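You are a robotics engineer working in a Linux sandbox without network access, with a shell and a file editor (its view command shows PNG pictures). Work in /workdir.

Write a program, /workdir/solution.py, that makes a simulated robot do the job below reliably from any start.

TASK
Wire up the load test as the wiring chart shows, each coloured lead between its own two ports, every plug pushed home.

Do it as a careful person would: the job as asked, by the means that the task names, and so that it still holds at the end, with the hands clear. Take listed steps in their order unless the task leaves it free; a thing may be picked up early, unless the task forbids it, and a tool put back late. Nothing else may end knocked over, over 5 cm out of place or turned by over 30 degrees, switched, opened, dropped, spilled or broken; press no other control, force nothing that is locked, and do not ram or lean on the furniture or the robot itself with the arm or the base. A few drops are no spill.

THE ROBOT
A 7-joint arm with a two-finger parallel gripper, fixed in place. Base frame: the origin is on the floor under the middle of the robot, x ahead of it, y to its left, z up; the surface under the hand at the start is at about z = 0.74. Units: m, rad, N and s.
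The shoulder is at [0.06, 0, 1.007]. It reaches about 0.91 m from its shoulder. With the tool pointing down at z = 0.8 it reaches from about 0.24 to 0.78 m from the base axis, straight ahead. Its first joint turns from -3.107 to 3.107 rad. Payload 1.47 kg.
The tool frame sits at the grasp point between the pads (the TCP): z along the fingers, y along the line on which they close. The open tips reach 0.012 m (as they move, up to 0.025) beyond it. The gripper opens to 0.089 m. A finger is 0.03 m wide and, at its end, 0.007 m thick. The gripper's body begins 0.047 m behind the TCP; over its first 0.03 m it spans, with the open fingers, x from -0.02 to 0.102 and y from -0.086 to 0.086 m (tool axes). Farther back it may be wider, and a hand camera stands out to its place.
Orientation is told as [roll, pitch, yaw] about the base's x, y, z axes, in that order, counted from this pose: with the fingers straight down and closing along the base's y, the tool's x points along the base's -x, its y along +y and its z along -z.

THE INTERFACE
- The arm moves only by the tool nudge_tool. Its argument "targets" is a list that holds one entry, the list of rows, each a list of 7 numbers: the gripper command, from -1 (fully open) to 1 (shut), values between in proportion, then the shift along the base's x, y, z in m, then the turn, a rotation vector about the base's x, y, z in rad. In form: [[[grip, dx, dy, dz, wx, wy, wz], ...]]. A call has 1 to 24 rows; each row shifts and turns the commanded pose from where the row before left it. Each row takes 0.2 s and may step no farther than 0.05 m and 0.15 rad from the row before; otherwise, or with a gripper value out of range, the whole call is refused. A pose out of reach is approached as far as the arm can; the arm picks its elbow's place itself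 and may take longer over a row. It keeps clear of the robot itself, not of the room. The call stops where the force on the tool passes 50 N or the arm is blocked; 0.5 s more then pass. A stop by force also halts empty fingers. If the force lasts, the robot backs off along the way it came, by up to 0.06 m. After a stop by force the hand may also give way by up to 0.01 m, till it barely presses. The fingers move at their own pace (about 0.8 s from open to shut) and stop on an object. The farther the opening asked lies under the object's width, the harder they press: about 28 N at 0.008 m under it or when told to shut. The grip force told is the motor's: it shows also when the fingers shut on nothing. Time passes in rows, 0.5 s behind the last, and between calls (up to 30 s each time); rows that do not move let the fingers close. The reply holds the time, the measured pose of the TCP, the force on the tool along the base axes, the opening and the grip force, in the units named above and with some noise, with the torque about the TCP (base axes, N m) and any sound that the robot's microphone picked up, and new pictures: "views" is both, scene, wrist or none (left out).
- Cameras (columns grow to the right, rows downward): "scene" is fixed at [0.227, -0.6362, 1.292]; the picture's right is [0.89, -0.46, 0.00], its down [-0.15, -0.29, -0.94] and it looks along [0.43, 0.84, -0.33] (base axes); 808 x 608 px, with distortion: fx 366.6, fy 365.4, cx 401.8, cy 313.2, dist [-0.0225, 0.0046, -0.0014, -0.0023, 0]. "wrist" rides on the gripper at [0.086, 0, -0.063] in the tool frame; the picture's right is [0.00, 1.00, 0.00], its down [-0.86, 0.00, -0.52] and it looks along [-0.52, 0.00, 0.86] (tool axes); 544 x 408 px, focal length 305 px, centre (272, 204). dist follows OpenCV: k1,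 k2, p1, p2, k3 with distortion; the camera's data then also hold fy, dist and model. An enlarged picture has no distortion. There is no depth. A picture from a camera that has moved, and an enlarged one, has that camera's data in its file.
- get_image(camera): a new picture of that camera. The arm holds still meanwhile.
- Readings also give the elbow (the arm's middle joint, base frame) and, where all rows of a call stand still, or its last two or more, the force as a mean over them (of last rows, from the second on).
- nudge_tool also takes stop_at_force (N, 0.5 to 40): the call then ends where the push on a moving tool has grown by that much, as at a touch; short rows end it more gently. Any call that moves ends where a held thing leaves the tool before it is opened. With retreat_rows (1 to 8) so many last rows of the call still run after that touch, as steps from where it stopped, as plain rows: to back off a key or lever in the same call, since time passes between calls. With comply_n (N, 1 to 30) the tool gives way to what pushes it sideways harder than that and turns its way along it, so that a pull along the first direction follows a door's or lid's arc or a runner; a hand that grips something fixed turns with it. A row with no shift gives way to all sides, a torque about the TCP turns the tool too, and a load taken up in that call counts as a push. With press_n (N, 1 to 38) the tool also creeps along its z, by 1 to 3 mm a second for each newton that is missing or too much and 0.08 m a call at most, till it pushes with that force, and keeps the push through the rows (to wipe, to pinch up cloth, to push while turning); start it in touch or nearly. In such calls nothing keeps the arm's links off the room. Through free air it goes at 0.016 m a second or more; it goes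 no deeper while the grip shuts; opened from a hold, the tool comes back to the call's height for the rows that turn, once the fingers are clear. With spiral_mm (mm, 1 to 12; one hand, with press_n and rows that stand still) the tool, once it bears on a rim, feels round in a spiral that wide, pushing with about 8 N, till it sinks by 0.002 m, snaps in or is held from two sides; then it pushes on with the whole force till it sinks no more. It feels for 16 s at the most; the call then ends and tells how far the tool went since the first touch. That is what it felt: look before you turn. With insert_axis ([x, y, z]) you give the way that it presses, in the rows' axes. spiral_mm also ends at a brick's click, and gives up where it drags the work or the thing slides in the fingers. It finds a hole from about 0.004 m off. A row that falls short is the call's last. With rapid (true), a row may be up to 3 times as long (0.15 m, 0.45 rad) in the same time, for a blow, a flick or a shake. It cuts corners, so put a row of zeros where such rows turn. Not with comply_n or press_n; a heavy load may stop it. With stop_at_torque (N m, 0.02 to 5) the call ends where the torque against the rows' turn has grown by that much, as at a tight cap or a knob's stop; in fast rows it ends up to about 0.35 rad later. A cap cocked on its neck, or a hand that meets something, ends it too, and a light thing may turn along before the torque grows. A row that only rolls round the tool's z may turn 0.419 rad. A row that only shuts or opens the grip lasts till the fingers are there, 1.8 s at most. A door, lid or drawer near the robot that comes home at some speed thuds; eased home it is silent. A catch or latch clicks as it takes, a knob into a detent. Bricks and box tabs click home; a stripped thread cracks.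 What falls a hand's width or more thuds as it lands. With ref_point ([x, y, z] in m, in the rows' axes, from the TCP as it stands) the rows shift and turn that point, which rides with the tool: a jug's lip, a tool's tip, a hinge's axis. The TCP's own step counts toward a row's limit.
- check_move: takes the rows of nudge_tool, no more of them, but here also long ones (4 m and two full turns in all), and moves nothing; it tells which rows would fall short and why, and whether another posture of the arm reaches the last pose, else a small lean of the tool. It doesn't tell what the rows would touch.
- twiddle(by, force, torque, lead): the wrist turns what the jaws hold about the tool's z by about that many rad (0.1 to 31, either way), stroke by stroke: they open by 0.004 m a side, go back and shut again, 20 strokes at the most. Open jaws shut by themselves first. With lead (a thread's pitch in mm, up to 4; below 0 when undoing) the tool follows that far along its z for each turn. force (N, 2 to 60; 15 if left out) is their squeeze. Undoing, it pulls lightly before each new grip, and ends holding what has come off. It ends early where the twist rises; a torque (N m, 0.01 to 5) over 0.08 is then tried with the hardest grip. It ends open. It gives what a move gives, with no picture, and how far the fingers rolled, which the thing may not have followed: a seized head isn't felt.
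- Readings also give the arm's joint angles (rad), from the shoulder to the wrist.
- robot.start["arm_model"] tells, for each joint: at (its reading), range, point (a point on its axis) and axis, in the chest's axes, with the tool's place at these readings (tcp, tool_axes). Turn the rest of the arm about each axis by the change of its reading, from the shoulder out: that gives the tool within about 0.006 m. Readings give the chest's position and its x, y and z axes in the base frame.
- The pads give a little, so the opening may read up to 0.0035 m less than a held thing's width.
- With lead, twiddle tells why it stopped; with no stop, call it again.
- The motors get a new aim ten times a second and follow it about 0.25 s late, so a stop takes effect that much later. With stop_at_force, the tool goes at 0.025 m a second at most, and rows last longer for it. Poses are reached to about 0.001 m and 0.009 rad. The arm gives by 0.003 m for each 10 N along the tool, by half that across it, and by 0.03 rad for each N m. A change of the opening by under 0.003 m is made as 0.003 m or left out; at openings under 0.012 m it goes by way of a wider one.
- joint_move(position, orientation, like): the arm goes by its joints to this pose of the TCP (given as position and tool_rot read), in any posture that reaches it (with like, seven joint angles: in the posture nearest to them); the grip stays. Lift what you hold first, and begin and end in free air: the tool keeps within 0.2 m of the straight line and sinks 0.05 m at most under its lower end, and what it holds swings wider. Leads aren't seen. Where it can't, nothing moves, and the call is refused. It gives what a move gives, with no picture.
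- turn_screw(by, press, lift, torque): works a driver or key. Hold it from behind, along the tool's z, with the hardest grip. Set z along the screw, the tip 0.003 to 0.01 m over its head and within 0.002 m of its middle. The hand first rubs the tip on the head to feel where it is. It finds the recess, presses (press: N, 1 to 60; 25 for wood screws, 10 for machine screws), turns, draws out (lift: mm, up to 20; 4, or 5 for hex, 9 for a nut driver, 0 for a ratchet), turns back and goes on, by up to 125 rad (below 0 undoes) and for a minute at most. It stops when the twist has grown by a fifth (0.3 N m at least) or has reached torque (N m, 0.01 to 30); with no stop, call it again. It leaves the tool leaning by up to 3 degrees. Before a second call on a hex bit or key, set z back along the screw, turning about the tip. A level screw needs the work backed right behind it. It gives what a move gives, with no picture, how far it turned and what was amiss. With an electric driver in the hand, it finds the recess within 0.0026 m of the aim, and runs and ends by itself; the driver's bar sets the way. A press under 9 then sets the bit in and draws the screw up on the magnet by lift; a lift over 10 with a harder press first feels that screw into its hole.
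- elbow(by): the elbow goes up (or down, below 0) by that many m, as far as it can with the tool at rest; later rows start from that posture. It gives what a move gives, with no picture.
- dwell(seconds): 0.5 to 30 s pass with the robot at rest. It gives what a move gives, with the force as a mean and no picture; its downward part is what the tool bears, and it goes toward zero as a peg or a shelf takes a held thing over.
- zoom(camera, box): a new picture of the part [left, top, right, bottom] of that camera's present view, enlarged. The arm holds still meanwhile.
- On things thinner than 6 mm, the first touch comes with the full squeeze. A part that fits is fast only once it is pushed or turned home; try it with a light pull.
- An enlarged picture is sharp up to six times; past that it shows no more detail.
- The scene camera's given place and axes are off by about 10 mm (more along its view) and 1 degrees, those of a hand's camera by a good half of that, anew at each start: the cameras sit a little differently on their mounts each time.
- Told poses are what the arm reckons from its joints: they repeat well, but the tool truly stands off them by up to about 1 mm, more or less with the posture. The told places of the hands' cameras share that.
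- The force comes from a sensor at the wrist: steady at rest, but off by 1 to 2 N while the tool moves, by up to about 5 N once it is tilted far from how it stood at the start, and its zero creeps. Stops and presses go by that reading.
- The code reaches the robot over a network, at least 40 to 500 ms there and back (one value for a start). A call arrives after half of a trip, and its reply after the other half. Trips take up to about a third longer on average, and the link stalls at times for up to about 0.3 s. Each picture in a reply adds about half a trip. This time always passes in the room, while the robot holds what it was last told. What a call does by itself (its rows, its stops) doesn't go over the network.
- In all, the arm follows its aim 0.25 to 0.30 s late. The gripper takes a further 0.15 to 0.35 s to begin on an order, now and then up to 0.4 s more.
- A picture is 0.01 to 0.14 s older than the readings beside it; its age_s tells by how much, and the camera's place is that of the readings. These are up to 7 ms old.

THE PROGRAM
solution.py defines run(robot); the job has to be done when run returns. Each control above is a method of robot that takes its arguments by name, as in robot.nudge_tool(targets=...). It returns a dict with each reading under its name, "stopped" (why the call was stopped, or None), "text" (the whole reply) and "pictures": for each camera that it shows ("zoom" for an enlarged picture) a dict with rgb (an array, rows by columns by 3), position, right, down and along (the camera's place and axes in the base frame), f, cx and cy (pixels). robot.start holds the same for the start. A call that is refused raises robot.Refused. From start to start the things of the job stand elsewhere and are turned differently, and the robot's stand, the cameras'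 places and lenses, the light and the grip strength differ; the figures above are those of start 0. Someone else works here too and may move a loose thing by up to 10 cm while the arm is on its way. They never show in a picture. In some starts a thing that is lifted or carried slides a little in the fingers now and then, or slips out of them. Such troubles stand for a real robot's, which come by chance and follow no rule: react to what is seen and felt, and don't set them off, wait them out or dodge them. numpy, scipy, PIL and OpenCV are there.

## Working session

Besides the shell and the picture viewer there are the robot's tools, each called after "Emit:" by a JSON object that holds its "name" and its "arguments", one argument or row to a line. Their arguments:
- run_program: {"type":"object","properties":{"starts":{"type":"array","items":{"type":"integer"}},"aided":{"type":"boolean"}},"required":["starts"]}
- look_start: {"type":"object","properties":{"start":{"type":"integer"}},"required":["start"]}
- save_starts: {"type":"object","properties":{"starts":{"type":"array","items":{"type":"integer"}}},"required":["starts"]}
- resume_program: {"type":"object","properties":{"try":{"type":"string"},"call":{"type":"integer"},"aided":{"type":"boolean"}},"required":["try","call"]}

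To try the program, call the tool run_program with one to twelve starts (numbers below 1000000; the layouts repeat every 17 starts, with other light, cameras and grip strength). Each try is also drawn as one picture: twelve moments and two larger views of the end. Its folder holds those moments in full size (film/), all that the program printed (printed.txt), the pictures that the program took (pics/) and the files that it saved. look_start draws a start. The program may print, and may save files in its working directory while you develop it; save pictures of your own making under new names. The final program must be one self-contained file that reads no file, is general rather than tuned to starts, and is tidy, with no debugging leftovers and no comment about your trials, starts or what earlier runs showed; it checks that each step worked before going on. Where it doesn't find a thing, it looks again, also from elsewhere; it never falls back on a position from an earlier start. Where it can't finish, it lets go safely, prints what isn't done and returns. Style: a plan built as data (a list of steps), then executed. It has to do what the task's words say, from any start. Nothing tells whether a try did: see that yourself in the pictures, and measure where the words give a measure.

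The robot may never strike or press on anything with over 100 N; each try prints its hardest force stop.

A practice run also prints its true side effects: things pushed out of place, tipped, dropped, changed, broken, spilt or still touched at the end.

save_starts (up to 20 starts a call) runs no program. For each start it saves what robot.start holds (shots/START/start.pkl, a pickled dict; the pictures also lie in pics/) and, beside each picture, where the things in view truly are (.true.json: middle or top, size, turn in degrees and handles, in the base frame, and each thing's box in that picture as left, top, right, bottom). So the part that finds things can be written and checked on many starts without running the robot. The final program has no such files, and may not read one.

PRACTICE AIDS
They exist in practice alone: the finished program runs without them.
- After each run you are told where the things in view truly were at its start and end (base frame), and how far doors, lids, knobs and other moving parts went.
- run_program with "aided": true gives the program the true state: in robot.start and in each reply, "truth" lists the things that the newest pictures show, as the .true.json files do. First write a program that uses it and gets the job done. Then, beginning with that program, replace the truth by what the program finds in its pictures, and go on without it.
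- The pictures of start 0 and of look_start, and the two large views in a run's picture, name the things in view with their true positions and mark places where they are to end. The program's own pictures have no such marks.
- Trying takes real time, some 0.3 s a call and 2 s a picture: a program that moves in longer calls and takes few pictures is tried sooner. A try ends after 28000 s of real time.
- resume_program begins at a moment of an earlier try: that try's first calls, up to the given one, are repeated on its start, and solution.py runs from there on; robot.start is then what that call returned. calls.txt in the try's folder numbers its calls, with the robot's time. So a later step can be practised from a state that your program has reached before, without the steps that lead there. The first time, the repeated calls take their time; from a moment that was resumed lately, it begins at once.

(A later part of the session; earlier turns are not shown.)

View /workdir/v/b.png

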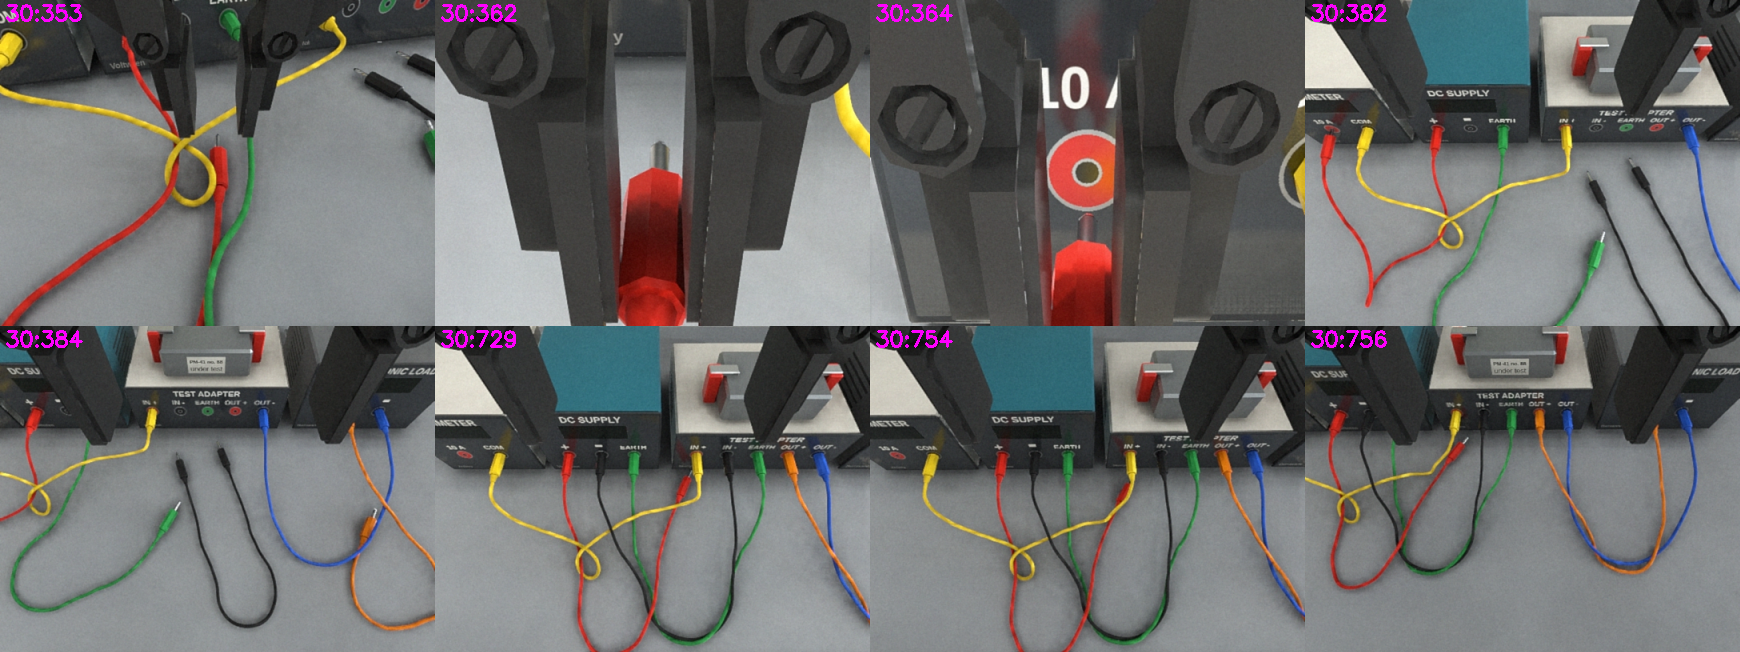

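View /workdir/v/a.png

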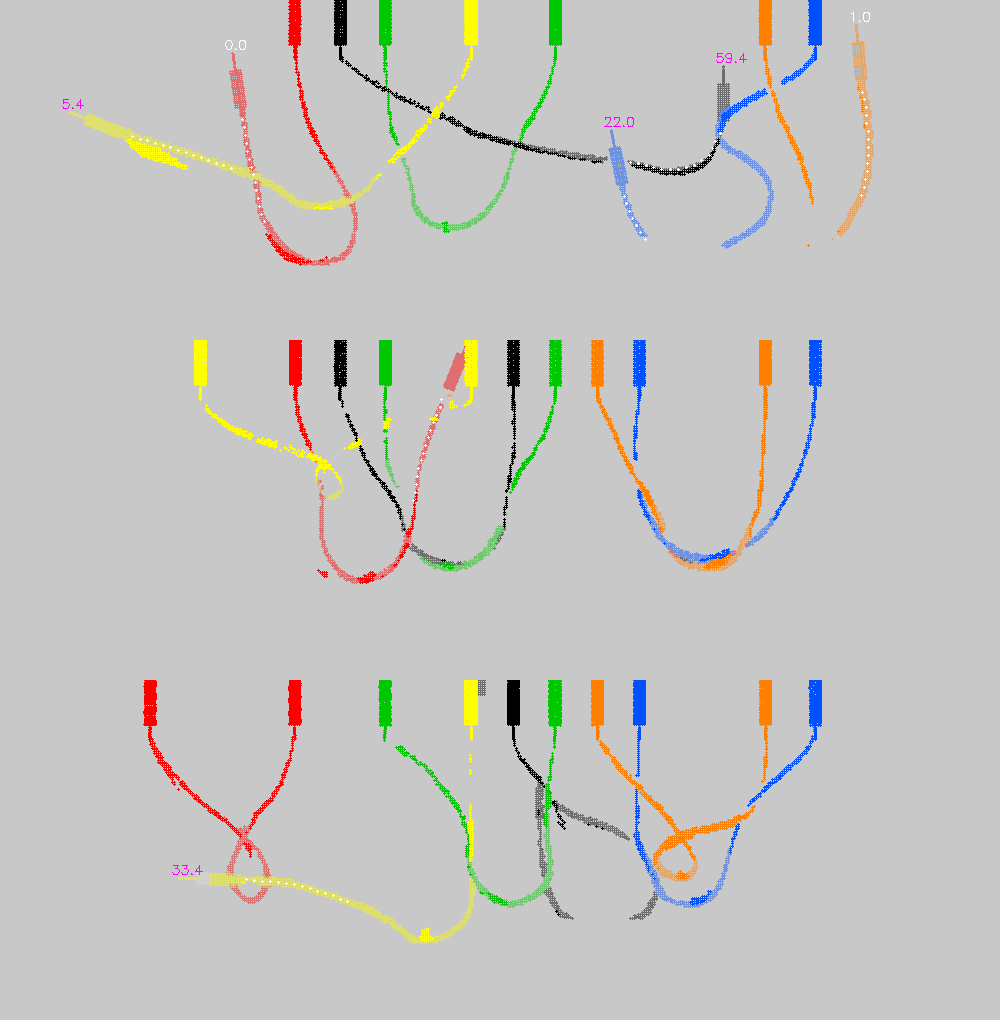

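```bash
cd /workdir; ls; ls dev; cat dev/build.sh; wc -l dev/p*.py dev/hooks.py dev/harness.py; cat dev/p1_base.py dev/p2*.py
```

```text
__pycache__
dev
dev_009
pics
runs
sheet.py
shots
solution.py
start0
v
build.sh
cal006.pkl
harness.py
hooks.py
lib.py
lib0.py
lib2.py
p1_base.py
p2_hand.py
p3_row.py
p4_cal.py
p5_see.py
p6_scene.py
p7_job.py
p8_plan.py
pics.py
rep.py
solution_009.py
t1.py
t10.py
t11.py
t12.py
t13.py
t14.py
t15.py
t2.py
t3.py
t4.py
t5.py
t6.py
t7.py
t8.py
t9.py
x1.py
x2.py
z012.pkl
cd /workdir/dev; for f in p[0-9]_*.py; do cat $f; echo; echo; done | cat -s > ../solution.py; [ "$1" = final ] || cat harness.py hooks.py >> ../solution.py; python -m py_compile ../solution.py && wc -l ../solution.py
  135 dev/p1_base.py
  153 dev/p2_hand.py
   63 dev/p3_row.py
   76 dev/p4_cal.py
  210 dev/p5_see.py
  172 dev/p6_scene.py
  333 dev/p7_job.py
  122 dev/p8_plan.py
   10 dev/pics.py
   57 dev/hooks.py
   33 dev/harness.py
 1364 total
"""Wires up the load test: reads the chart, then plugs each lead into its two ports."""
import itertools
from contextlib import suppress
from dataclasses import dataclass

import cv2
import numpy as np
from scipy import ndimage
from scipy.optimize import least_squares, linear_sum_assignment
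from scipy.spatial.transform import Rotation

UP = np.array([0.0, 0.0, 1.0])
BENCH_Z = 0.74
SHOULDER = np.array([0.06, 0.0, 1.007])

# The instruments' ports from left to right: instrument, label, ring colour, metres along the row.
PORTS = [
    ("ammeter", "10 A", "red", 0.0), ("ammeter", "COM", "black", 0.050),
    ("supply", "+", "red", 0.145), ("supply", "-", "black", 0.190), ("supply", "EARTH", "green", 0.235),
    ("adapter", "IN +", "red", 0.321), ("adapter", "IN -", "black", 0.363), ("adapter", "EARTH", "green", 0.405),
    ("adapter", "OUT +", "red", 0.447), ("adapter", "OUT -", "black", 0.489),
    ("load", "+", "red", 0.615), ("load", "-", "black", 0.665),
]
PORT_ALONG = np.array([port[3] for port in PORTS])
PORT_HEIGHT = 0.047


class Trouble(Exception):
    """A step did not work."""


def unit(vector):
    return vector / np.linalg.norm(vector)


def heading(angle):
    return np.array([np.cos(angle), np.sin(angle), 0.0])


def wrap(angle):
    return (angle + np.pi) % (2 * np.pi) - np.pi


def turn(vector):
    return Rotation.from_rotvec(vector).as_matrix()


def tool_axes(yaw, tilt=0.0, lean=0.0):
    """Fingers down and tilted towards `yaw`, the camera behind them; `lean` rolls the hand about that heading."""
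    return turn(UP * yaw) @ turn([lean, 0, 0]) @ turn([0, -tilt, 0]) @ np.diag([-1.0, 1.0, -1.0])


def azimuth(point):
    return np.arctan2(point[1] - SHOULDER[1], point[0] - SHOULDER[0])


class View:
    """A picture of the hand camera, with the camera's place put right by `mount` (shift, then turn)."""

    def __init__(self, picture, mount):
        self.rgb = picture["rgb"].astype(np.float32)
        self.free = np.ones(self.rgb.shape[:2], np.float32)
        self.f = picture["f"]
        self.centre = np.array([picture["cx"], picture["cy"]]) - 0.5
        self.told_place = np.array(picture["position"], float)
        self.told_axes = np.stack([picture["right"], picture["down"], picture["along"]], axis=1)
        self.remount(mount)

    def remount(self, mount):
        self.place = self.told_place + self.told_axes @ mount[:3]
        self.axes = self.told_axes @ turn(mount[3:])

    def project(self, points):
        local = (np.asarray(points) - self.place) @ self.axes
        return self.centre + self.f * local[..., :2] / np.maximum(local[..., 2:], 1e-4)

    def shows(self, points, margin=0):
        pixels = self.project(points)
        return np.all((pixels >= margin) & (pixels <= np.array(self.rgb.shape[1::-1]) - 1 - margin), axis=-1)

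    def on_plane(self, pixels, point, normal=UP):
        flat = (np.asarray(pixels, float) - self.centre) / self.f
        rays = np.concatenate([flat, np.ones_like(flat[..., :1])], axis=-1) @ self.axes.T
        return self.place + rays * (((point - self.place) @ normal) / (rays @ normal))[..., None]

    def hide(self, outline):
        cv2.fillPoly(self.free, [self.project(outline).round().astype(np.int32)], 0.0)

    def sample(self, points, image=None):
        pixels = self.project(points).astype(np.float32)
        return cv2.remap(self.rgb if image is None else image, pixels[..., 0], pixels[..., 1], cv2.INTER_LINEAR)


def grid(origin, across, down, columns, rows):
    return origin + columns[None, :, None] * across + rows[:, None, None] * down


def blur(image, sigma):
    return cv2.GaussianBlur(image, (0, 0), sigma)


def peak(score):
    """The place (column, row) of the highest score, to a fraction of a cell, and that score."""
    row, column = np.unravel_index(np.argmax(score), score.shape)
    place = np.array([column, row], float)
    if 0 < row < score.shape[0] - 1 and 0 < column < score.shape[1] - 1:
        for axis, (a, b, c) in enumerate((score[row, column - 1:column + 2], score[row - 1:row + 2, column])):
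            place[axis] += 0.5 * (a - c) / min(a - 2 * b + c, -1e-9)
    return place, float(score[row, column])


@dataclass
class Row:
    """The instruments' common front: the first port's place and the heading into the panels."""
    origin: np.ndarray
    yaw: float

    @property
    def inward(self):
        return heading(self.yaw)

    @property
    def right(self):
        return heading(self.yaw - np.pi / 2)

    def point(self, along, out=0.0, up=0.0):
        return self.origin + np.multiply.outer(along, self.right) - out * self.inward + up * UP

    def along(self, points):
        return (points - self.origin) @ self.right

    def out(self, points):
        return (self.origin - points) @ self.inward


CAMERA_PLACE = np.array([0.086, 0.0, -0.064])
CAMERA_AXES = np.array([[0.0, 1.0, 0.0], [-0.856, 0.0, -0.517], [-0.517, 0.0, 0.856]]).T
PICTURE_MIDDLE = np.array([272, 204])
FOCAL_LENGTH = 305
FULL_OPENING = 0.089
FINGER_OUTLINE = np.array([[0.015, -0.002, 0.027], [0.015, 0.009, 0.027], [0.015, 0.015, 0.012], [0.015, 0.035, -0.03],
                           [0.0, 0.03, -0.05], [0.0, -0.02, -0.05], [-0.015, -0.002, -0.01], [-0.015, -0.002, 0.027]])
WRIST_SWING = np.radians(15)


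@dataclass
class Pose:
    """A pose of the tool."""
    place: np.ndarray
    axes: np.ndarray

    def shifted(self, shift):
        return Pose(self.place + shift, self.axes)

    def point(self, local):
        return self.place + local @ self.axes.T

    def at_height(self, z):
        return self.shifted(UP * (z - self.place[2]))

    def near(self, other, distance):
        return np.linalg.norm(self.place - other.place) < distance and (self.axes * other.axes).sum() > 2.995

    @property
    def twist(self):
        """How far the tool's heading is turned from the direction in which the arm points."""
        return wrap(np.arctan2(-self.axes[1, 0], -self.axes[0, 0]) - azimuth(self.place))

    @property
    def slack(self):
        """How much farther the arm could stretch."""
        flange = self.place - 0.247 * self.axes[:, 2] - SHOULDER
        return 0.657 - np.hypot(np.hypot(*(flange @ self.axes[:, :2])) - 0.076, flange @ self.axes[:, 2])


def within_reach(pose):
    while pose.slack < 0.02:
        pose = pose.shifted(-0.01 * heading(azimuth(pose.place)))
    return pose


def looking_at(target, distance, axes):
    return Pose(target - axes @ (CAMERA_PLACE + distance * CAMERA_AXES[:, 2]), axes)


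class Hand:
    """The robot's controls, in terms of poses and views."""

    def __init__(self, robot):
        self.robot = robot
        self.grip = -1.0
        self.mount = np.zeros(6)
        self.note(robot.start)

    def note(self, reply):
        self.reply = reply
        self.pose = Pose(np.array(reply["position"], float),
                         Rotation.from_euler("xyz", reply["tool_rot"]).as_matrix() @ tool_axes(0.0))
        self.force = np.array(reply.get("mean force", reply["contact_force"]), float)
        self.heard = str(reply.get("heard", ""))
        self.opening = reply["opening"]
        self.side = 1 if reply["joint angles"][6] > 0 else -1
        self.flipped = abs(wrap(reply["joint angles"][0] - azimuth(self.pose.place))) > np.pi / 2
        return reply["stopped"]

    def rows(self, poses, step, swing=0.12):
        rows, last = [], self.pose
        for pose in poses:
            shift = pose.place - last.place
            spin = Rotation.from_matrix(pose.axes @ last.axes.T).as_rotvec()
            if count := int(np.ceil(max(np.linalg.norm(shift) / step, np.linalg.norm(spin) / swing) - 1e-6)):
                rows += [[self.grip] + (np.concatenate([shift, spin]) / count).tolist()] * count
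            last = pose
        return rows

    def send(self, rows, **options):
        """Runs rows and returns why they were stopped, or None."""
        for first in range(0, len(rows), 24):
            if stopped := self.note(self.robot.nudge_tool(targets=[rows[first:first + 24]], **options)):
                return stopped
        return None

    def move(self, *poses, step=0.04, **options):
        return self.send(self.rows(poses, step), **options)

    def nudge(self, *shifts):
        """Shifts the commanded pose, which under load lies ahead of the measured one."""
        return self.send([[self.grip, *map(float, shift), 0.0, 0.0, 0.0] for shift in shifts])

    def rest(self, rows=1):
        self.nudge(*np.zeros((rows, 3)))

    def aim_jaws(self, opening):
        self.grip = float(np.clip(1 - 2 * opening / FULL_OPENING, -1, 1))

    def set_jaws(self, opening):
        self.aim_jaws(opening)
        self.rest()

    def reaches(self, poses):
        return "would fall short" not in self.robot.check_move(targets=[self.rows(poses, 4.0, 3.2)])

    def take_posture(self, side, near):
        """Goes high over the bench and there turns the last joint to this side, with the elbow up."""
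        bearing = azimuth(near)
        high = Pose(SHOULDER + 0.36 * heading(bearing), tool_axes(bearing + side * 0.45, 0.15))
        self.move(self.pose.at_height(max(self.pose.place[2], 0.97)))
        angles = Rotation.from_matrix(high.axes @ tool_axes(0.0).T).as_euler("xyz")
        self.note(self.robot.joint_move(position=high.place.tolist(), orientation=angles.tolist(),
                                        like=[float(bearing), -0.3, 0.0, 2.2, 0.0, 1.0, side * 2.7]))

    def go(self, pose, floor):
        start, end = (stop.at_height(max(stop.place[2], floor)) for stop in (self.pose, pose))
        swing = pose.twist - start.twist
        turned = Pose(start.place, turn(UP * swing / 2) @ start.axes) if abs(swing) > 2.4 else start
        self.move(start, turned, end, pose)
        return self.pose.near(pose, 0.01)

    def travel(self, pose, then=(), floor=0.0):
        """Takes the empty hand to a pose, not below `floor`; tells if it is there and can go on to `then`."""
        excess = {side: max(-side * stop.twist for stop in (pose, *then)) for side in (-1, 1)}
        best = min(excess, key=excess.get)
        if (self.side == best or excess[self.side] < WRIST_SWING) and not (then and self.flipped):
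            if self.reply["elbow"][2] < 1.08:
                self.note(self.robot.elbow(by=0.25))
            if self.go(pose, floor) and (not then or not self.flipped and self.reaches(then)):
                return True
        self.take_posture(best, pose.place)
        return self.go(pose, floor) and (not then or self.reaches(then))

    def view(self, picture):
        view = View(picture, self.mount)
        finger = FINGER_OUTLINE + [0.0, self.opening / 2, -0.012 * (self.opening / FULL_OPENING) ** 3]
        for side in (-1, 1):
            view.hide(self.pose.point(finger * [1, side, 1]))
        return view

    def look(self):
        return self.view(self.robot.get_image(camera="wrist")["pictures"]["wrist"])

    def zoom(self, point, times):
        ahead = (point - self.pose.point(CAMERA_PLACE)) @ self.pose.axes @ CAMERA_AXES - self.mount[:3]
        half = PICTURE_MIDDLE / times
        middle = np.clip(PICTURE_MIDDLE + FOCAL_LENGTH * ahead[:2] / ahead[2], half, 2 * PICTURE_MIDDLE - half)
        box = np.concatenate([middle - half, middle + half]).round().astype(int).tolist()
        return self.view(self.robot.zoom(camera="wrist", box=box)["pictures"]["zoom"])
```

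```bash
cd /workdir; cat dev/p3*.py dev/p4*.py
```

```text
def coloured_rings(view):
    """Small red or green spots on a dark ground, as (colour, place at the height of the ports)."""
    rgb = blur(view.rgb, 1.0)
    rgb = rgb * np.median(rgb) / np.median(rgb.reshape(-1, 3), axis=0)
    red, green, blue = np.moveaxis(rgb, -1, 0)
    bright = rgb.max(axis=-1)
    circle = np.stack([np.cos(np.arange(16) * np.pi / 8), np.sin(np.arange(16) * np.pi / 8)], axis=1)
    spots = []
    for colour, excess, least in (("red", red - np.maximum(green, blue), 0.22),
                                  ("green", green - np.maximum(red, blue), 0.12)):
        _, _, stats, middles = cv2.connectedComponentsWithStats((excess > least * (bright + 25)).astype(np.uint8))
        for (_, _, width, height, area), middle in zip(stats[1:], middles[1:]):
            place = view.on_plane(middle, UP * (BENCH_Z + PORT_HEIGHT))
            depth = (place - view.place) @ view.axes[:, 2]
            if not 0.1 < depth < 1.1 or area < 5:
                continue
            size = 0.015 * view.f / depth
            around = ndimage.map_coordinates(bright, (middle + 1.1 * size * circle).T[::-1], order=1, mode="nearest")
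            if 0.35 * size < max(width, height) < 1.6 * size and np.median(around) < 0.8 * np.median(bright):
                spots.append((colour, place))
    return spots


def match_row(spots):
    """The row that most of the spots agree with, and how many of its coloured ports were seen."""
    wanted = [(port[2], port[3]) for port in PORTS if port[2] != "black"]
    if len(spots) < 2:
        return None, 0
    places = np.array([place for _, place in spots])
    alike = np.array([[colour == seen for seen, _ in spots] for colour, _ in wanted])
    alongs = np.array([along for _, along in wanted])
    best = (0.0, None, 0)
    for a, b in itertools.combinations(range(len(wanted)), 2):
        for i, j in itertools.product(np.flatnonzero(alike[a]), np.flatnonzero(alike[b])):
            span = places[j] - places[i]
            if abs(np.linalg.norm(span) / (alongs[b] - alongs[a]) - 1) > 0.08:
                continue
            middle = (places[i] + places[j]) / 2 - unit(span) * (alongs[a] + alongs[b]) / 2
            row = Row(middle, np.arctan2(span[1], span[0]) + np.pi / 2)
            gaps = np.linalg.norm(row.point(alongs)[:, None] - places, axis=-1)
            gaps = np.where(alike, gaps, 1.0).min(axis=1)
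            score = np.maximum(0, 1 - (gaps / 0.03) ** 2).sum()
            if score > best[0] and row.out(SHOULDER) > 0.3:
                best = (score, row, int((gaps < 0.025).sum()))
    return best[1:]


def find_row(hand):
    """Looks round until the whole row of ports has been seen."""
    spots, row, count = [], None, 0
    for radius, height in ((0.30, 1.08), (0.36, 1.02)):
        for bearing in np.radians([20, 55, -15, 90, -50]):
            place = SHOULDER + radius * heading(bearing - hand.side * 0.26)
            hand.travel(Pose(place, tool_axes(bearing, 0.6)).at_height(height))
            spots += coloured_rings(hand.look())
            row, count = match_row(spots)
            if count == 7:
                return row
    if count < 5:
        raise Trouble("the instruments were not found")
    return row


RING_RADII = (0.0028, 0.009)


def find_ring(view, row, guess, search, half_width=0.012):
    """The pixel of the middle of the port's two white rings within `search` of the guess, and the match."""
    cell = 0.00025
    steps = np.arange(-int((search + 0.012) / cell), int((search + 0.012) / cell) + 1) * cell
    patch = view.sample(grid(guess, row.right, -UP, steps, steps)).min(axis=-1)
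    inner = np.arange(-48, 49) * cell
    radius = np.hypot(inner[:, None], inner)
    width = np.hypot(0.0004, 1.0 * np.linalg.norm(guess - view.place) / view.f)
    rings = sum(np.exp(-0.5 * ((radius - ring) / width) ** 2) for ring in RING_RADII).astype(np.float32)
    cut = 48 - round(half_width / cell)
    patch, rings = patch[:, cut:patch.shape[1] - cut], rings[:, cut:97 - cut]
    (column, line), match = peak(cv2.matchTemplate(patch, rings, cv2.TM_CCOEFF_NORMED))
    found = guess + (steps[48] + column * cell) * row.right - (steps[48] + line * cell) * UP
    return view.project(found), match


def fit_row(views, sightings, row, mount):
    """The row and the camera's mount that explain the sightings (view, port, pixel), and each one's miss in mm."""
    def misses(x):
        ports = Row(x[6:9], x[9]).point(PORT_ALONG)
        for view in views:
            view.remount(x[:6])
        return np.array([(view.project(ports[port]) - pixel) * np.linalg.norm(ports[port] - view.place) / view.f
                         for view, port, pixel in sightings]) * 1000

    def residuals(x):
        return np.concatenate([misses(x).ravel(), x[:3] / 0.03, x[3:6] / 0.05])

    x = least_squares(residuals, np.r_[mount, row.origin, row.yaw], loss="soft_l1", f_scale=0.4, x_scale=0.001).x
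    return Row(x[6:9], x[9]), x[:6], np.linalg.norm(misses(x), axis=1)


def solve_row(views, row, mount):
    """Fits first to the coloured spots, then to the white rings; gives the row, the mount and the good sightings."""
    ports = row.point(PORT_ALONG)
    sightings = [(view, port, view.project(place))
                 for view in views for colour, place in coloured_rings(view) for port in range(len(PORTS))
                 if PORTS[port][2] == colour and np.linalg.norm(place - ports[port]) < 0.05]
    for search in (0.005, 0.002, None):
        if len(sightings) < 10:
            return row, mount, 0
        row, mount, misses = fit_row(views, sightings, row, mount)
        if search is None:
            return row, mount, int((misses < 0.8).sum())
        sightings = []
        for view, (port, place) in itertools.product(views, enumerate(row.point(PORT_ALONG))):
            if view.shows(place, 12) and np.linalg.norm(place - view.place) < 0.45:
                pixel, match = find_ring(view, row, place, search)
                if match > 0.55:
                    sightings.append((view, port, pixel))


def calibrate(hand, row):
    """Views the ports from several sides to learn where the row stands and how the camera sits."""
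    def stations(distance):
        left = [(0.08, -5, 12, 0), (0.12, -5, 40, -22), (0.22, -28, 18, 22)]
        right = [(0.45, 28, 18, -22), (0.55, 5, 40, 22), (0.58, 5, 12, 0)]
        for along, yaw, tilt, lean in (left + right)[::-hand.side]:
            axes = tool_axes(row.yaw + np.radians(yaw), np.radians(tilt), np.radians(lean))
            yield looking_at(row.point(along), distance, axes)

    views = []
    for distance in (0.24, 0.28):
        for pose in list(stations(distance)):
            if hand.travel(pose):
                views.append(hand.look())
        found, mount, good = solve_row(views, row, hand.mount)
        if good >= 22 and len(views) >= 5:
            hand.mount = mount
            return found
    raise Trouble("the ports could not be measured")
```

```bash
cd /workdir; cat dev/p5*.py dev/p6*.py
```

```text
LEAD_HUES = {"red": 0, "orange": 25, "yellow": 50, "green": 135, "blue": 222}
COLOURS = [*LEAD_HUES, "black"]


class Patch:
    """A view's colours at a grid of points: how far something covers the plain ground there, and in which colour."""

    def __init__(self, view, points, cell, valid=True):
        self.eye, self.points, self.cell = view.place, points, cell
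        self.valid = valid & (view.sample(points, view.free) > 0.99)
        rgb = view.sample(points, blur(view.rgb, 0.6))
        rgb /= np.median(rgb[self.valid], axis=0) + 1 if self.valid.any() else 255
        rgb[~self.valid] = 1.0
        low = rgb.min(axis=-1)
        size = int(0.026 / cell) | 1
        ground = blur(cv2.morphologyEx(blur(low, 0.001 / cell), cv2.MORPH_CLOSE, np.ones((size, size))), 0.003 / cell)
        self.cover = np.clip((0.8 - low / (ground + 0.01)) / 0.45, 0, 1) * self.valid
        smooth = blur(rgb, 0.0007 / cell)
        hue = cv2.cvtColor(smooth, cv2.COLOR_RGB2HSV)[..., :1]
        nearest = np.abs((hue - list(LEAD_HUES.values()) + 180) % 360 - 180).argmin(axis=-1)
        least = np.minimum(0.15 * (ground - smooth.min(axis=-1)), 0.2 * smooth.max(axis=-1))
        grey = np.ptp(smooth, axis=-1) < 0.05 + least
        self.colour = np.where(grey, COLOURS.index("black"), nearest)

    def cells(self, points):
        """The columns and lines of a level patch at which its eye sees these points."""
        origin = self.points[0, 0]
        steps = np.stack([self.points[0, 1] - origin, self.points[1, 0] - origin], axis=1) / self.cell ** 2
        rays = points - self.eye
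        return (self.eye + rays * (origin[2] - self.eye[2]) / rays[..., 2:] - origin) @ steps

    def share(self, colour):
        return self.cover * (self.colour == COLOURS.index(colour))


CHART_BEHIND = 0.22


def chart_lines(view, row):
    """The colours of the lines that leave the chart's ports, from left to right, or None."""
    cell = 0.001
    patch = Patch(view, grid(row.point(0.0, -CHART_BEHIND), row.right, UP,
                             np.arange(0.08, 0.61, cell), np.arange(0.19, 0.28, cell)), cell)
    shares = np.stack([ndimage.uniform_filter(patch.share(colour), (7, 3)) for colour in COLOURS], axis=-1)
    readings = []
    for line in shares:
        runs, count = ndimage.label(line.sum(axis=-1) > 0.3)
        colours = tuple(COLOURS[line[runs == run + 1].sum(axis=0).argmax()] for run in range(count))
        if count == len(PORTS) and all(colours.count(colour) == 2 for colour in COLOURS):
            readings.append(colours)
    best = max(readings, key=readings.count, default=None)
    return best if readings.count(best) >= 4 else None


def read_chart(hand, row):
    """The colour of the lead that the chart shows at each port."""
    hand.aim_jaws(FULL_OPENING)
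    for along, distance, tilt in ((0.34, 0.44, 65), (0.36, 0.40, 60), (0.30, 0.48, 58), (0.38, 0.42, 70)):
        axes = tool_axes(row.yaw, np.radians(tilt))
        hand.travel(looking_at(row.point(along, -CHART_BEHIND, 0.25), distance, axes))
        if colours := chart_lines(hand.look(), row):
            return colours
    raise Trouble("the wiring chart could not be read")


PIN_LENGTH = 0.018
BODY_LENGTH = 0.031
BODY_RADIUS = 0.0062
CONE_LENGTH = 0.010
CORD_RADIUS = 0.002
LYING_BELOW_PORTS = 0.041
MISFIT_LIMIT = 0.35


@dataclass
class Plug:
    """A plug: the middle of its body's front and the direction of its pin."""
    colour: str
    front: np.ndarray
    axis: np.ndarray
    misfit: float = 0.0

    @property
    def middle(self):
        return self.front - self.axis * BODY_LENGTH / 2

    @property
    def tip(self):
        return self.front + self.axis * PIN_LENGTH

    @property
    def rear(self):
        return self.front - self.axis * (BODY_LENGTH + CONE_LENGTH)

    @property
    def yaw(self):
        return np.arctan2(self.axis[1], self.axis[0])

    def sight(self, eye, points):
        """For each ray: where along the axis it passes nearest, how near, and the cotangent of their angle."""
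        rays = points - eye
        rays /= np.linalg.norm(rays, axis=-1, keepdims=True)
        cosine, offset = rays @ self.axis, eye - self.front
        square = np.maximum(1 - cosine ** 2, 0.01)
        along = (offset @ self.axis - cosine * (rays @ offset)) / square
        gap = np.abs(np.cross(rays, self.axis) @ offset) / np.sqrt(square)
        return along, gap, np.abs(cosine) / np.sqrt(square)

    def outline(self, eye, points, soft):
        """How far the body and the cord's end cover these points for the eye, from 0 to 1."""
        along, gap, slant = self.sight(eye, points)
        bulge = slant * np.sqrt(np.maximum(BODY_RADIUS ** 2 - gap ** 2, 0))
        body = np.minimum(BODY_RADIUS - gap, BODY_LENGTH / 2 + bulge - np.abs(along + BODY_LENGTH / 2))
        radius = np.interp(-along - BODY_LENGTH, [0, CONE_LENGTH, CONE_LENGTH + 0.002], [0.0048, 0.0028, CORD_RADIUS])
        tail = np.minimum(radius - gap, -along - BODY_LENGTH / 2)
        return 0.5 + 0.5 * np.tanh(np.maximum(body, tail) / soft)


def fit_plug(guess, patches, level):
    """The plug near the guess that looks like the patches; from two of them its height over `level` is fitted too."""
    def plug_at(x):
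        rise = x[3:] if len(patches) > 1 else np.zeros(2)
        axis = unit(heading(x[2] / 0.02) + UP * (rise[0] - rise[1]) / BODY_LENGTH)
        return Plug(guess.colour, np.array([x[0], x[1], level + rise.mean()]) + axis * BODY_LENGTH / 2, axis)

    def evidence(plug, patch):
        near = patch.valid & (np.linalg.norm(patch.points - plug.middle, axis=-1) < 0.05)
        points, own, cover = patch.points[near], patch.share(plug.colour)[near], patch.cover[near]
        along, gap, _ = plug.sight(patch.eye, points)
        keep = (gap < 0.011) & (along > -0.052) & (along < 0.028)
        other = (patch.colour[near] != COLOURS.index("black")) & (cover - own > 0.15)
        pin = (gap < 0.0035) & (along > -0.001) & (along < PIN_LENGTH + 0.004) & (plug.colour == "black")
        keep &= ~other & ~pin
        return patch, points[keep], own[keep]

    def errors(x, seen, soft):
        plug = plug_at(x)
        misses = [(plug.outline(patch.eye, points, soft * patch.cell) - own) * patch.cell * 1000
                  for patch, points, own in seen]
        return np.concatenate([*misses, x[3:] / 0.002])

    x = np.array([*guess.middle[:2], guess.yaw * 0.02, 0.0, 0.0])
    for soft in (2.5, 1.0):
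        seen = [evidence(plug_at(x), patch) for patch in patches]
        x = least_squares(errors, x, args=(seen, soft), x_scale=0.001, ftol=1e-3, max_nfev=25).x
    plug = plug_at(x)
    seen = [evidence(plug, patch) for patch in patches]
    area = sum((plug.outline(patch.eye, points, patch.cell) * patch.cell ** 2).sum() for patch, points, _ in seen)
    plug.misfit = (errors(x, seen, 1.0)[:-2] ** 2).sum() / (area * 1e6 + 1e-9) if area > 0.00025 * len(seen) else 1.0
    return plug


def plugs_in(patch, colour, level):
    """The plugs of this colour that lie in the patch, the best match first."""
    share = patch.share(colour)
    thickness = blur(cv2.distanceTransform((share > 0.4).astype(np.uint8), cv2.DIST_L2, 5), 0.002 / patch.cell)
    strip = np.stack(np.meshgrid(np.arange(-0.014, 0.015, 0.002), [-0.004, 0, 0.004]), axis=-1).reshape(-1, 2)
    plugs = []
    for _ in range(6):
        (column, line), radius = peak(thickness)
        if radius * patch.cell < 0.003:
            break
        cv2.circle(thickness, (round(column), round(line)), int(0.014 / patch.cell), 0.0, -1)
        middle = patch.points[round(line), round(column)]
        fills = {}
        for yaw in np.radians(np.arange(0, 180, 10)):
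            cells = patch.cells(middle + strip @ [heading(yaw), heading(yaw + np.pi / 2)])
            fills[yaw] = ndimage.map_coordinates(share, cells.T[::-1], order=1).mean()
        axis = heading(max(fills, key=fills.get))
        plugs += [fit_plug(Plug(colour, middle + way * axis * BODY_LENGTH / 2, way * axis), [patch], level)
                  for way in (1, -1)]
    return [group[0] for group in grouped(plugs, 0.012)]


def grouped(plugs, distance):
    """The well matching plugs in groups that lie at the same place, the best of each group first."""
    groups = []
    for plug in sorted(plugs, key=lambda plug: plug.misfit):
        near = [group for group in groups if np.linalg.norm(group[0].middle - plug.middle) < distance]
        if plug.misfit < MISFIT_LIMIT:
            near[0].append(plug) if near else groups.append([plug])
    return groups


def bench_patch(view, row, middle, reach, cell):
    """The bench in front of the panels within `reach` of a point, at the height of a lying plug."""
    steps = np.arange(-reach, reach, cell)
    outs = row.out(middle) + steps
    origin = row.point(row.along(middle), 0.0, -LYING_BELOW_PORTS)
    return Patch(view, grid(origin, row.right, -row.inward, steps, outs[(outs > 0.0) & (outs < 0.38)]), cell)


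def standing_out(view, row, port, colour):
    """How far a port's plug stands out from home, seen from above: infinite if it is gone, None if it is hidden."""
    cell = 0.0005
    mouth = row.point(PORT_ALONG[port])
    patch = Patch(view, grid(mouth, row.right, -row.inward, np.arange(-0.04, 0.04, cell), np.arange(0.02, 0.09, cell)), cell)
    zone = (np.abs(row.along(patch.points) - PORT_ALONG[port]) < 0.009) & (row.out(patch.points) < 0.06)
    zone &= row.out(patch.points) > 0.024
    if patch.valid[zone].mean() < 0.9:
        return None
    points, own = patch.points[zone], patch.share(colour)[zone] > 0.15

    def misfit(shift):
        plug = Plug(colour, mouth + np.array(shift) @ [-row.inward, row.right], row.inward)
        outline = plug.outline(patch.eye, points, cell)
        return ((outline - own) ** 2).sum() / outline.sum()

    best = min(itertools.product(np.arange(-0.003, PIN_LENGTH, cell), np.arange(-4, 5) * cell), key=misfit)
    return best[0] if misfit(best) < 0.6 else np.inf
RAISED = 0.007


def local_to(points, place, yaw):
    """The points' places ahead of and beside a place."""
    return ((points - place) @ np.stack([heading(yaw), heading(yaw + np.pi / 2)], axis=1)).T


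class Scene:
    """The loose plugs, and as points all that may be in the fingers' way, from several views of the bench."""

    def __init__(self, patches, row, seated):
        self.row = row
        self.level = row.origin[2] - LYING_BELOW_PORTS
        self.plugs, sightings = [], []
        for colour in COLOURS:
            seen = [(patch, plug) for patch in patches for plug in plugs_in(patch, colour, self.level)]
            groups = grouped([plug for _, plug in seen], 0.015)
            groups.sort(key=lambda group: sum(plug.misfit - MISFIT_LIMIT for plug in group))
            groups = groups[:2 - list(seated.values()).count(colour)]
            self.plugs += [group[0] for group in groups]
            sightings += [(patch, plug) for patch, plug in seen if any(plug is other for group in groups for other in group)]
        parts = self.cords(patches, sightings)
        for plug in self.plugs:
            body = grid(plug.front, -plug.axis, heading(plug.yaw + np.pi / 2),
                        np.arange(0, 0.037, 0.002), np.arange(-0.005, 0.006, 0.002)).reshape(-1, 3)
            parts.append((plug.colour, np.concatenate([body, np.linspace(plug.front, plug.tip, 18)])))
        for port, colour in seated.items():
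            body = grid(row.point(PORT_ALONG[port]), -row.inward, row.right,
                        np.arange(0, 0.046, 0.001), np.arange(-0.005, 0.006, 0.002))
            stub = np.linspace(row.point(PORT_ALONG[port], 0.046), row.point(PORT_ALONG[port], 0.06), 14)
            parts.append((colour, np.concatenate([body.reshape(-1, 3), stub])))
        self.points = np.concatenate([points for _, points in parts])
        self.colours = np.concatenate([[colour] * len(points) for colour, points in parts])
        self.raised = self.points[:, 2] > self.level + RAISED

    def cords(self, patches, sightings):
        """For each colour, the points in space that show this colour in all views that see them."""
        flat = grid(self.row.point(0.0, 0.0, -LYING_BELOW_PORTS), self.row.right, -self.row.inward,
                    np.arange(-0.2, 0.9, 0.002), np.arange(0.014, 0.36, 0.002))
        heights = np.arange(-0.008, 0.05, 0.004)
        common = np.full((len(heights), *flat.shape[:2]), 255, np.uint8)
        views = np.zeros(common.shape, np.uint8)
        for patch in patches:
            marks = np.zeros(patch.valid.shape, np.uint8)
            for bit, colour in enumerate(COLOURS):
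                shown = patch.share(colour) > (0.62 if colour == "black" else 0.45)
                for plug in (plug for source, plug in sightings if source is patch and colour in (plug.colour, "black")):
                    near = shown & (np.linalg.norm(patch.points - plug.middle, axis=-1) < 0.045)
                    along, gap, _ = plug.sight(patch.eye, patch.points[near])
                    shown[near] = (gap > np.where(along < 0.006, 0.009, 0.004)) | (np.abs(along + 0.008) > 0.03)
                marks |= cv2.dilate(shown.astype(np.uint8), np.ones((3, 3))) << bit
            marks[~patch.valid | (self.row.out(patch.points) < 0.012)] = 255
            for layer, height in enumerate(heights):
                cells = patch.cells(flat + UP * height).astype(np.float32)
                seen = cv2.remap(marks, cells, None, cv2.INTER_NEAREST, borderValue=255)
                common[layer] &= seen
                views[layer] += seen != 255
        parts = []
        for bit, colour in enumerate(COLOURS):
            filled = (common >> bit & 1) * (views >= 2)
            count = filled.sum(axis=0)
            height = np.tensordot(heights, filled, 1)[count > 1] / count[count > 1]
            parts.append((colour, flat[count > 1] + height[:, None] * UP))
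        return parts

    def cord_behind(self, plug):
        """Places and headings (towards the plug) along the first stretch of its cord, where that lies low."""
        own = self.points[(self.colours == plug.colour) & ~self.raised]
        place, yaw, trail, lost = plug.rear, plug.yaw, [], 0
        while len(trail) < 14 and lost < 3:
            place = place - 0.008 * heading(yaw)
            ahead, beside = local_to(own, place, yaw)
            near = (np.abs(ahead) < 0.005) & (np.abs(beside) < 0.007)
            lost = 0 if near.any() else lost + 1
            if near.any():
                place = place + beside[near].mean() * heading(yaw + np.pi / 2)
                yaw -= 0.6 * np.arctan2(beside[near].mean(), 0.008)
                trail.append((place, yaw))
        return trail

    def around(self, plug):
        """What lies near a plug, without the plug itself and its cord's first stretch."""
        own = np.array([*np.linspace(plug.tip, plug.rear, 12), *(place for place, _ in self.cord_behind(plug))])
        near = np.linalg.norm(self.points - plug.middle, axis=1) < 0.3
        points, raised = self.points[near], self.raised[near]
        mine = (self.colours[near] == plug.colour) & ~raised
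        mine &= np.linalg.norm(points[:, None, :2] - own[:, :2], axis=-1).min(axis=1) < 0.007
        return Clutter(points[~mine], raised[~mine])


@dataclass
class Clutter:
    """Points of things that may be in the way, and which of them stand off the bench."""
    points: np.ndarray
    raised: np.ndarray

    def under_fingers(self, place, yaw, opening):
        """How much would be under or between fingers that came down here; raised cords between them count less."""
        ahead, beside = np.abs(local_to(self.points, place, yaw))
        weight = np.where(self.raised & (beside < opening / 2 - 0.001), 0.1, 1.0)
        return weight[(ahead < 0.017) & (beside < opening / 2 + 0.008)].sum()

    def over_plug(self, plug, margin=0.0):
        """How much stands in the way of taking a plug and lifting it."""
        ahead, beside = local_to(self.points, plug.front - GRIP_BEHIND_FRONT * plug.axis, plug.yaw)
        fingers = (np.abs(ahead) < 0.017 + margin) & (np.abs(beside) < PICK_OPENING / 2 + 0.008 + margin)
        above = self.raised & (np.abs(ahead - 0.002) < 0.042 + margin) & (np.abs(beside) < 0.009 + margin)
        return np.maximum(fingers, above * np.where(np.abs(ahead - 0.004) < 0.021 + margin, 1.0, 0.2)).sum()


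FINGERTIP = np.array([0.0, 0.0, 0.025])
GRIP_BEHIND_FRONT = 0.021
PICK_OPENING = 0.020


@dataclass
class Hold:
    """A plug in the jaws: its pin's tip in the tool frame and the tool's tilt at which the pin is level."""
    tip: np.ndarray
    tilt: float

    @property
    def axis(self):
        return np.array([-np.cos(self.tilt), 0.0, np.sin(self.tilt)])

    def pose(self, tip, yaw, lean=0.0, dip=0.0):
        axes = tool_axes(yaw, self.tilt - dip, lean)
        return Pose(tip - axes @ self.tip, axes)

    def slid(self, ahead, deeper, tilt):
        """The hold after a shift and a turn about the middle of the pads."""
        pivot = self.tip - (PIN_LENGTH + GRIP_BEHIND_FRONT) * self.axis
        return Hold(pivot + [-ahead, 0.0, deeper] + turn([0.0, tilt, 0.0]) @ (self.tip - pivot), self.tilt + tilt)


def hold_of(plug, pose):
    tip, axis = (plug.tip - pose.place) @ pose.axes, plug.axis @ pose.axes
    return Hold(tip * [1, 0, 1], np.arctan2(axis[2], -axis[0]))


def held_edges(view, pose, hold):
    """Where the eye sees the held plug's shoulders and its pin's end against the bench, in the tool frame."""
    cell = 0.0002
    along, across = np.arange(-0.026, 0.03, cell), np.arange(-24, 25) * cell
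    strip = view.sample(grid(pose.point(hold.tip * [1, 0, 1]), pose.axes[:, 1], pose.axes @ hold.axis, across, along))
    sides = np.log(strip.min(axis=-1)[:, np.abs(np.abs(across) - 0.0035) < 0.0007].mean(axis=1) + 15)
    rise = ndimage.gaussian_filter1d(sides, 5, order=1) * (along < 0.012)
    shoulder = int(rise.argmax())
    if rise[shoulder] < 0.02:
        return []
    slope = np.abs(ndimage.gaussian_filter(np.log(strip.mean(axis=-1) + 15), (3, 1), order=(0, 1)))
    walls = slope[shoulder + 20:shoulder + 38].mean(axis=0)
    middle = 10 + int(np.argmax(np.minimum(walls[:-20], walls[20:]) * np.hanning(len(walls) - 20) ** 0.3))
    fall = ndimage.gaussian_filter1d(slope[:, middle - 10:middle + 11].mean(axis=1), 4, order=1)
    end = shoulder + 28 + int(fall[shoulder + 28:shoulder + 110].argmin())
    marks = [shoulder, end] if fall[end] < -0.001 else [shoulder]
    return [hold.tip * [1, 0, 1] + [0.0, across[middle], 0.0] + along[mark] * hold.axis for mark in marks]


def refined(hold, eye, edges):
    """The likeliest hold near this one that shows these edges."""
    rays = [unit((edge - eye) * [1, 0, 1]) for edge in edges]

    def errors(x):
        tried = hold.slid(*x)
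        shoulder = tried.tip - PIN_LENGTH * tried.axis + 0.005 * np.cross([0.0, -1.0, 0.0], tried.axis)
        misses = [np.cross(ray, spot - eye)[1] - size for ray, spot, size in zip(rays, (shoulder, tried.tip), (0.0, 0.0008))]
        return np.concatenate([np.array(misses) / 0.0002, x / [0.003, 0.0012, 0.06]])

    found = hold.slid(*least_squares(errors, np.zeros(3), x_scale=[0.001, 0.001, 0.02]).x)
    return Hold(found.tip * [1, 0, 1] + edges[-1] * [0, 1, 0], found.tilt)
```

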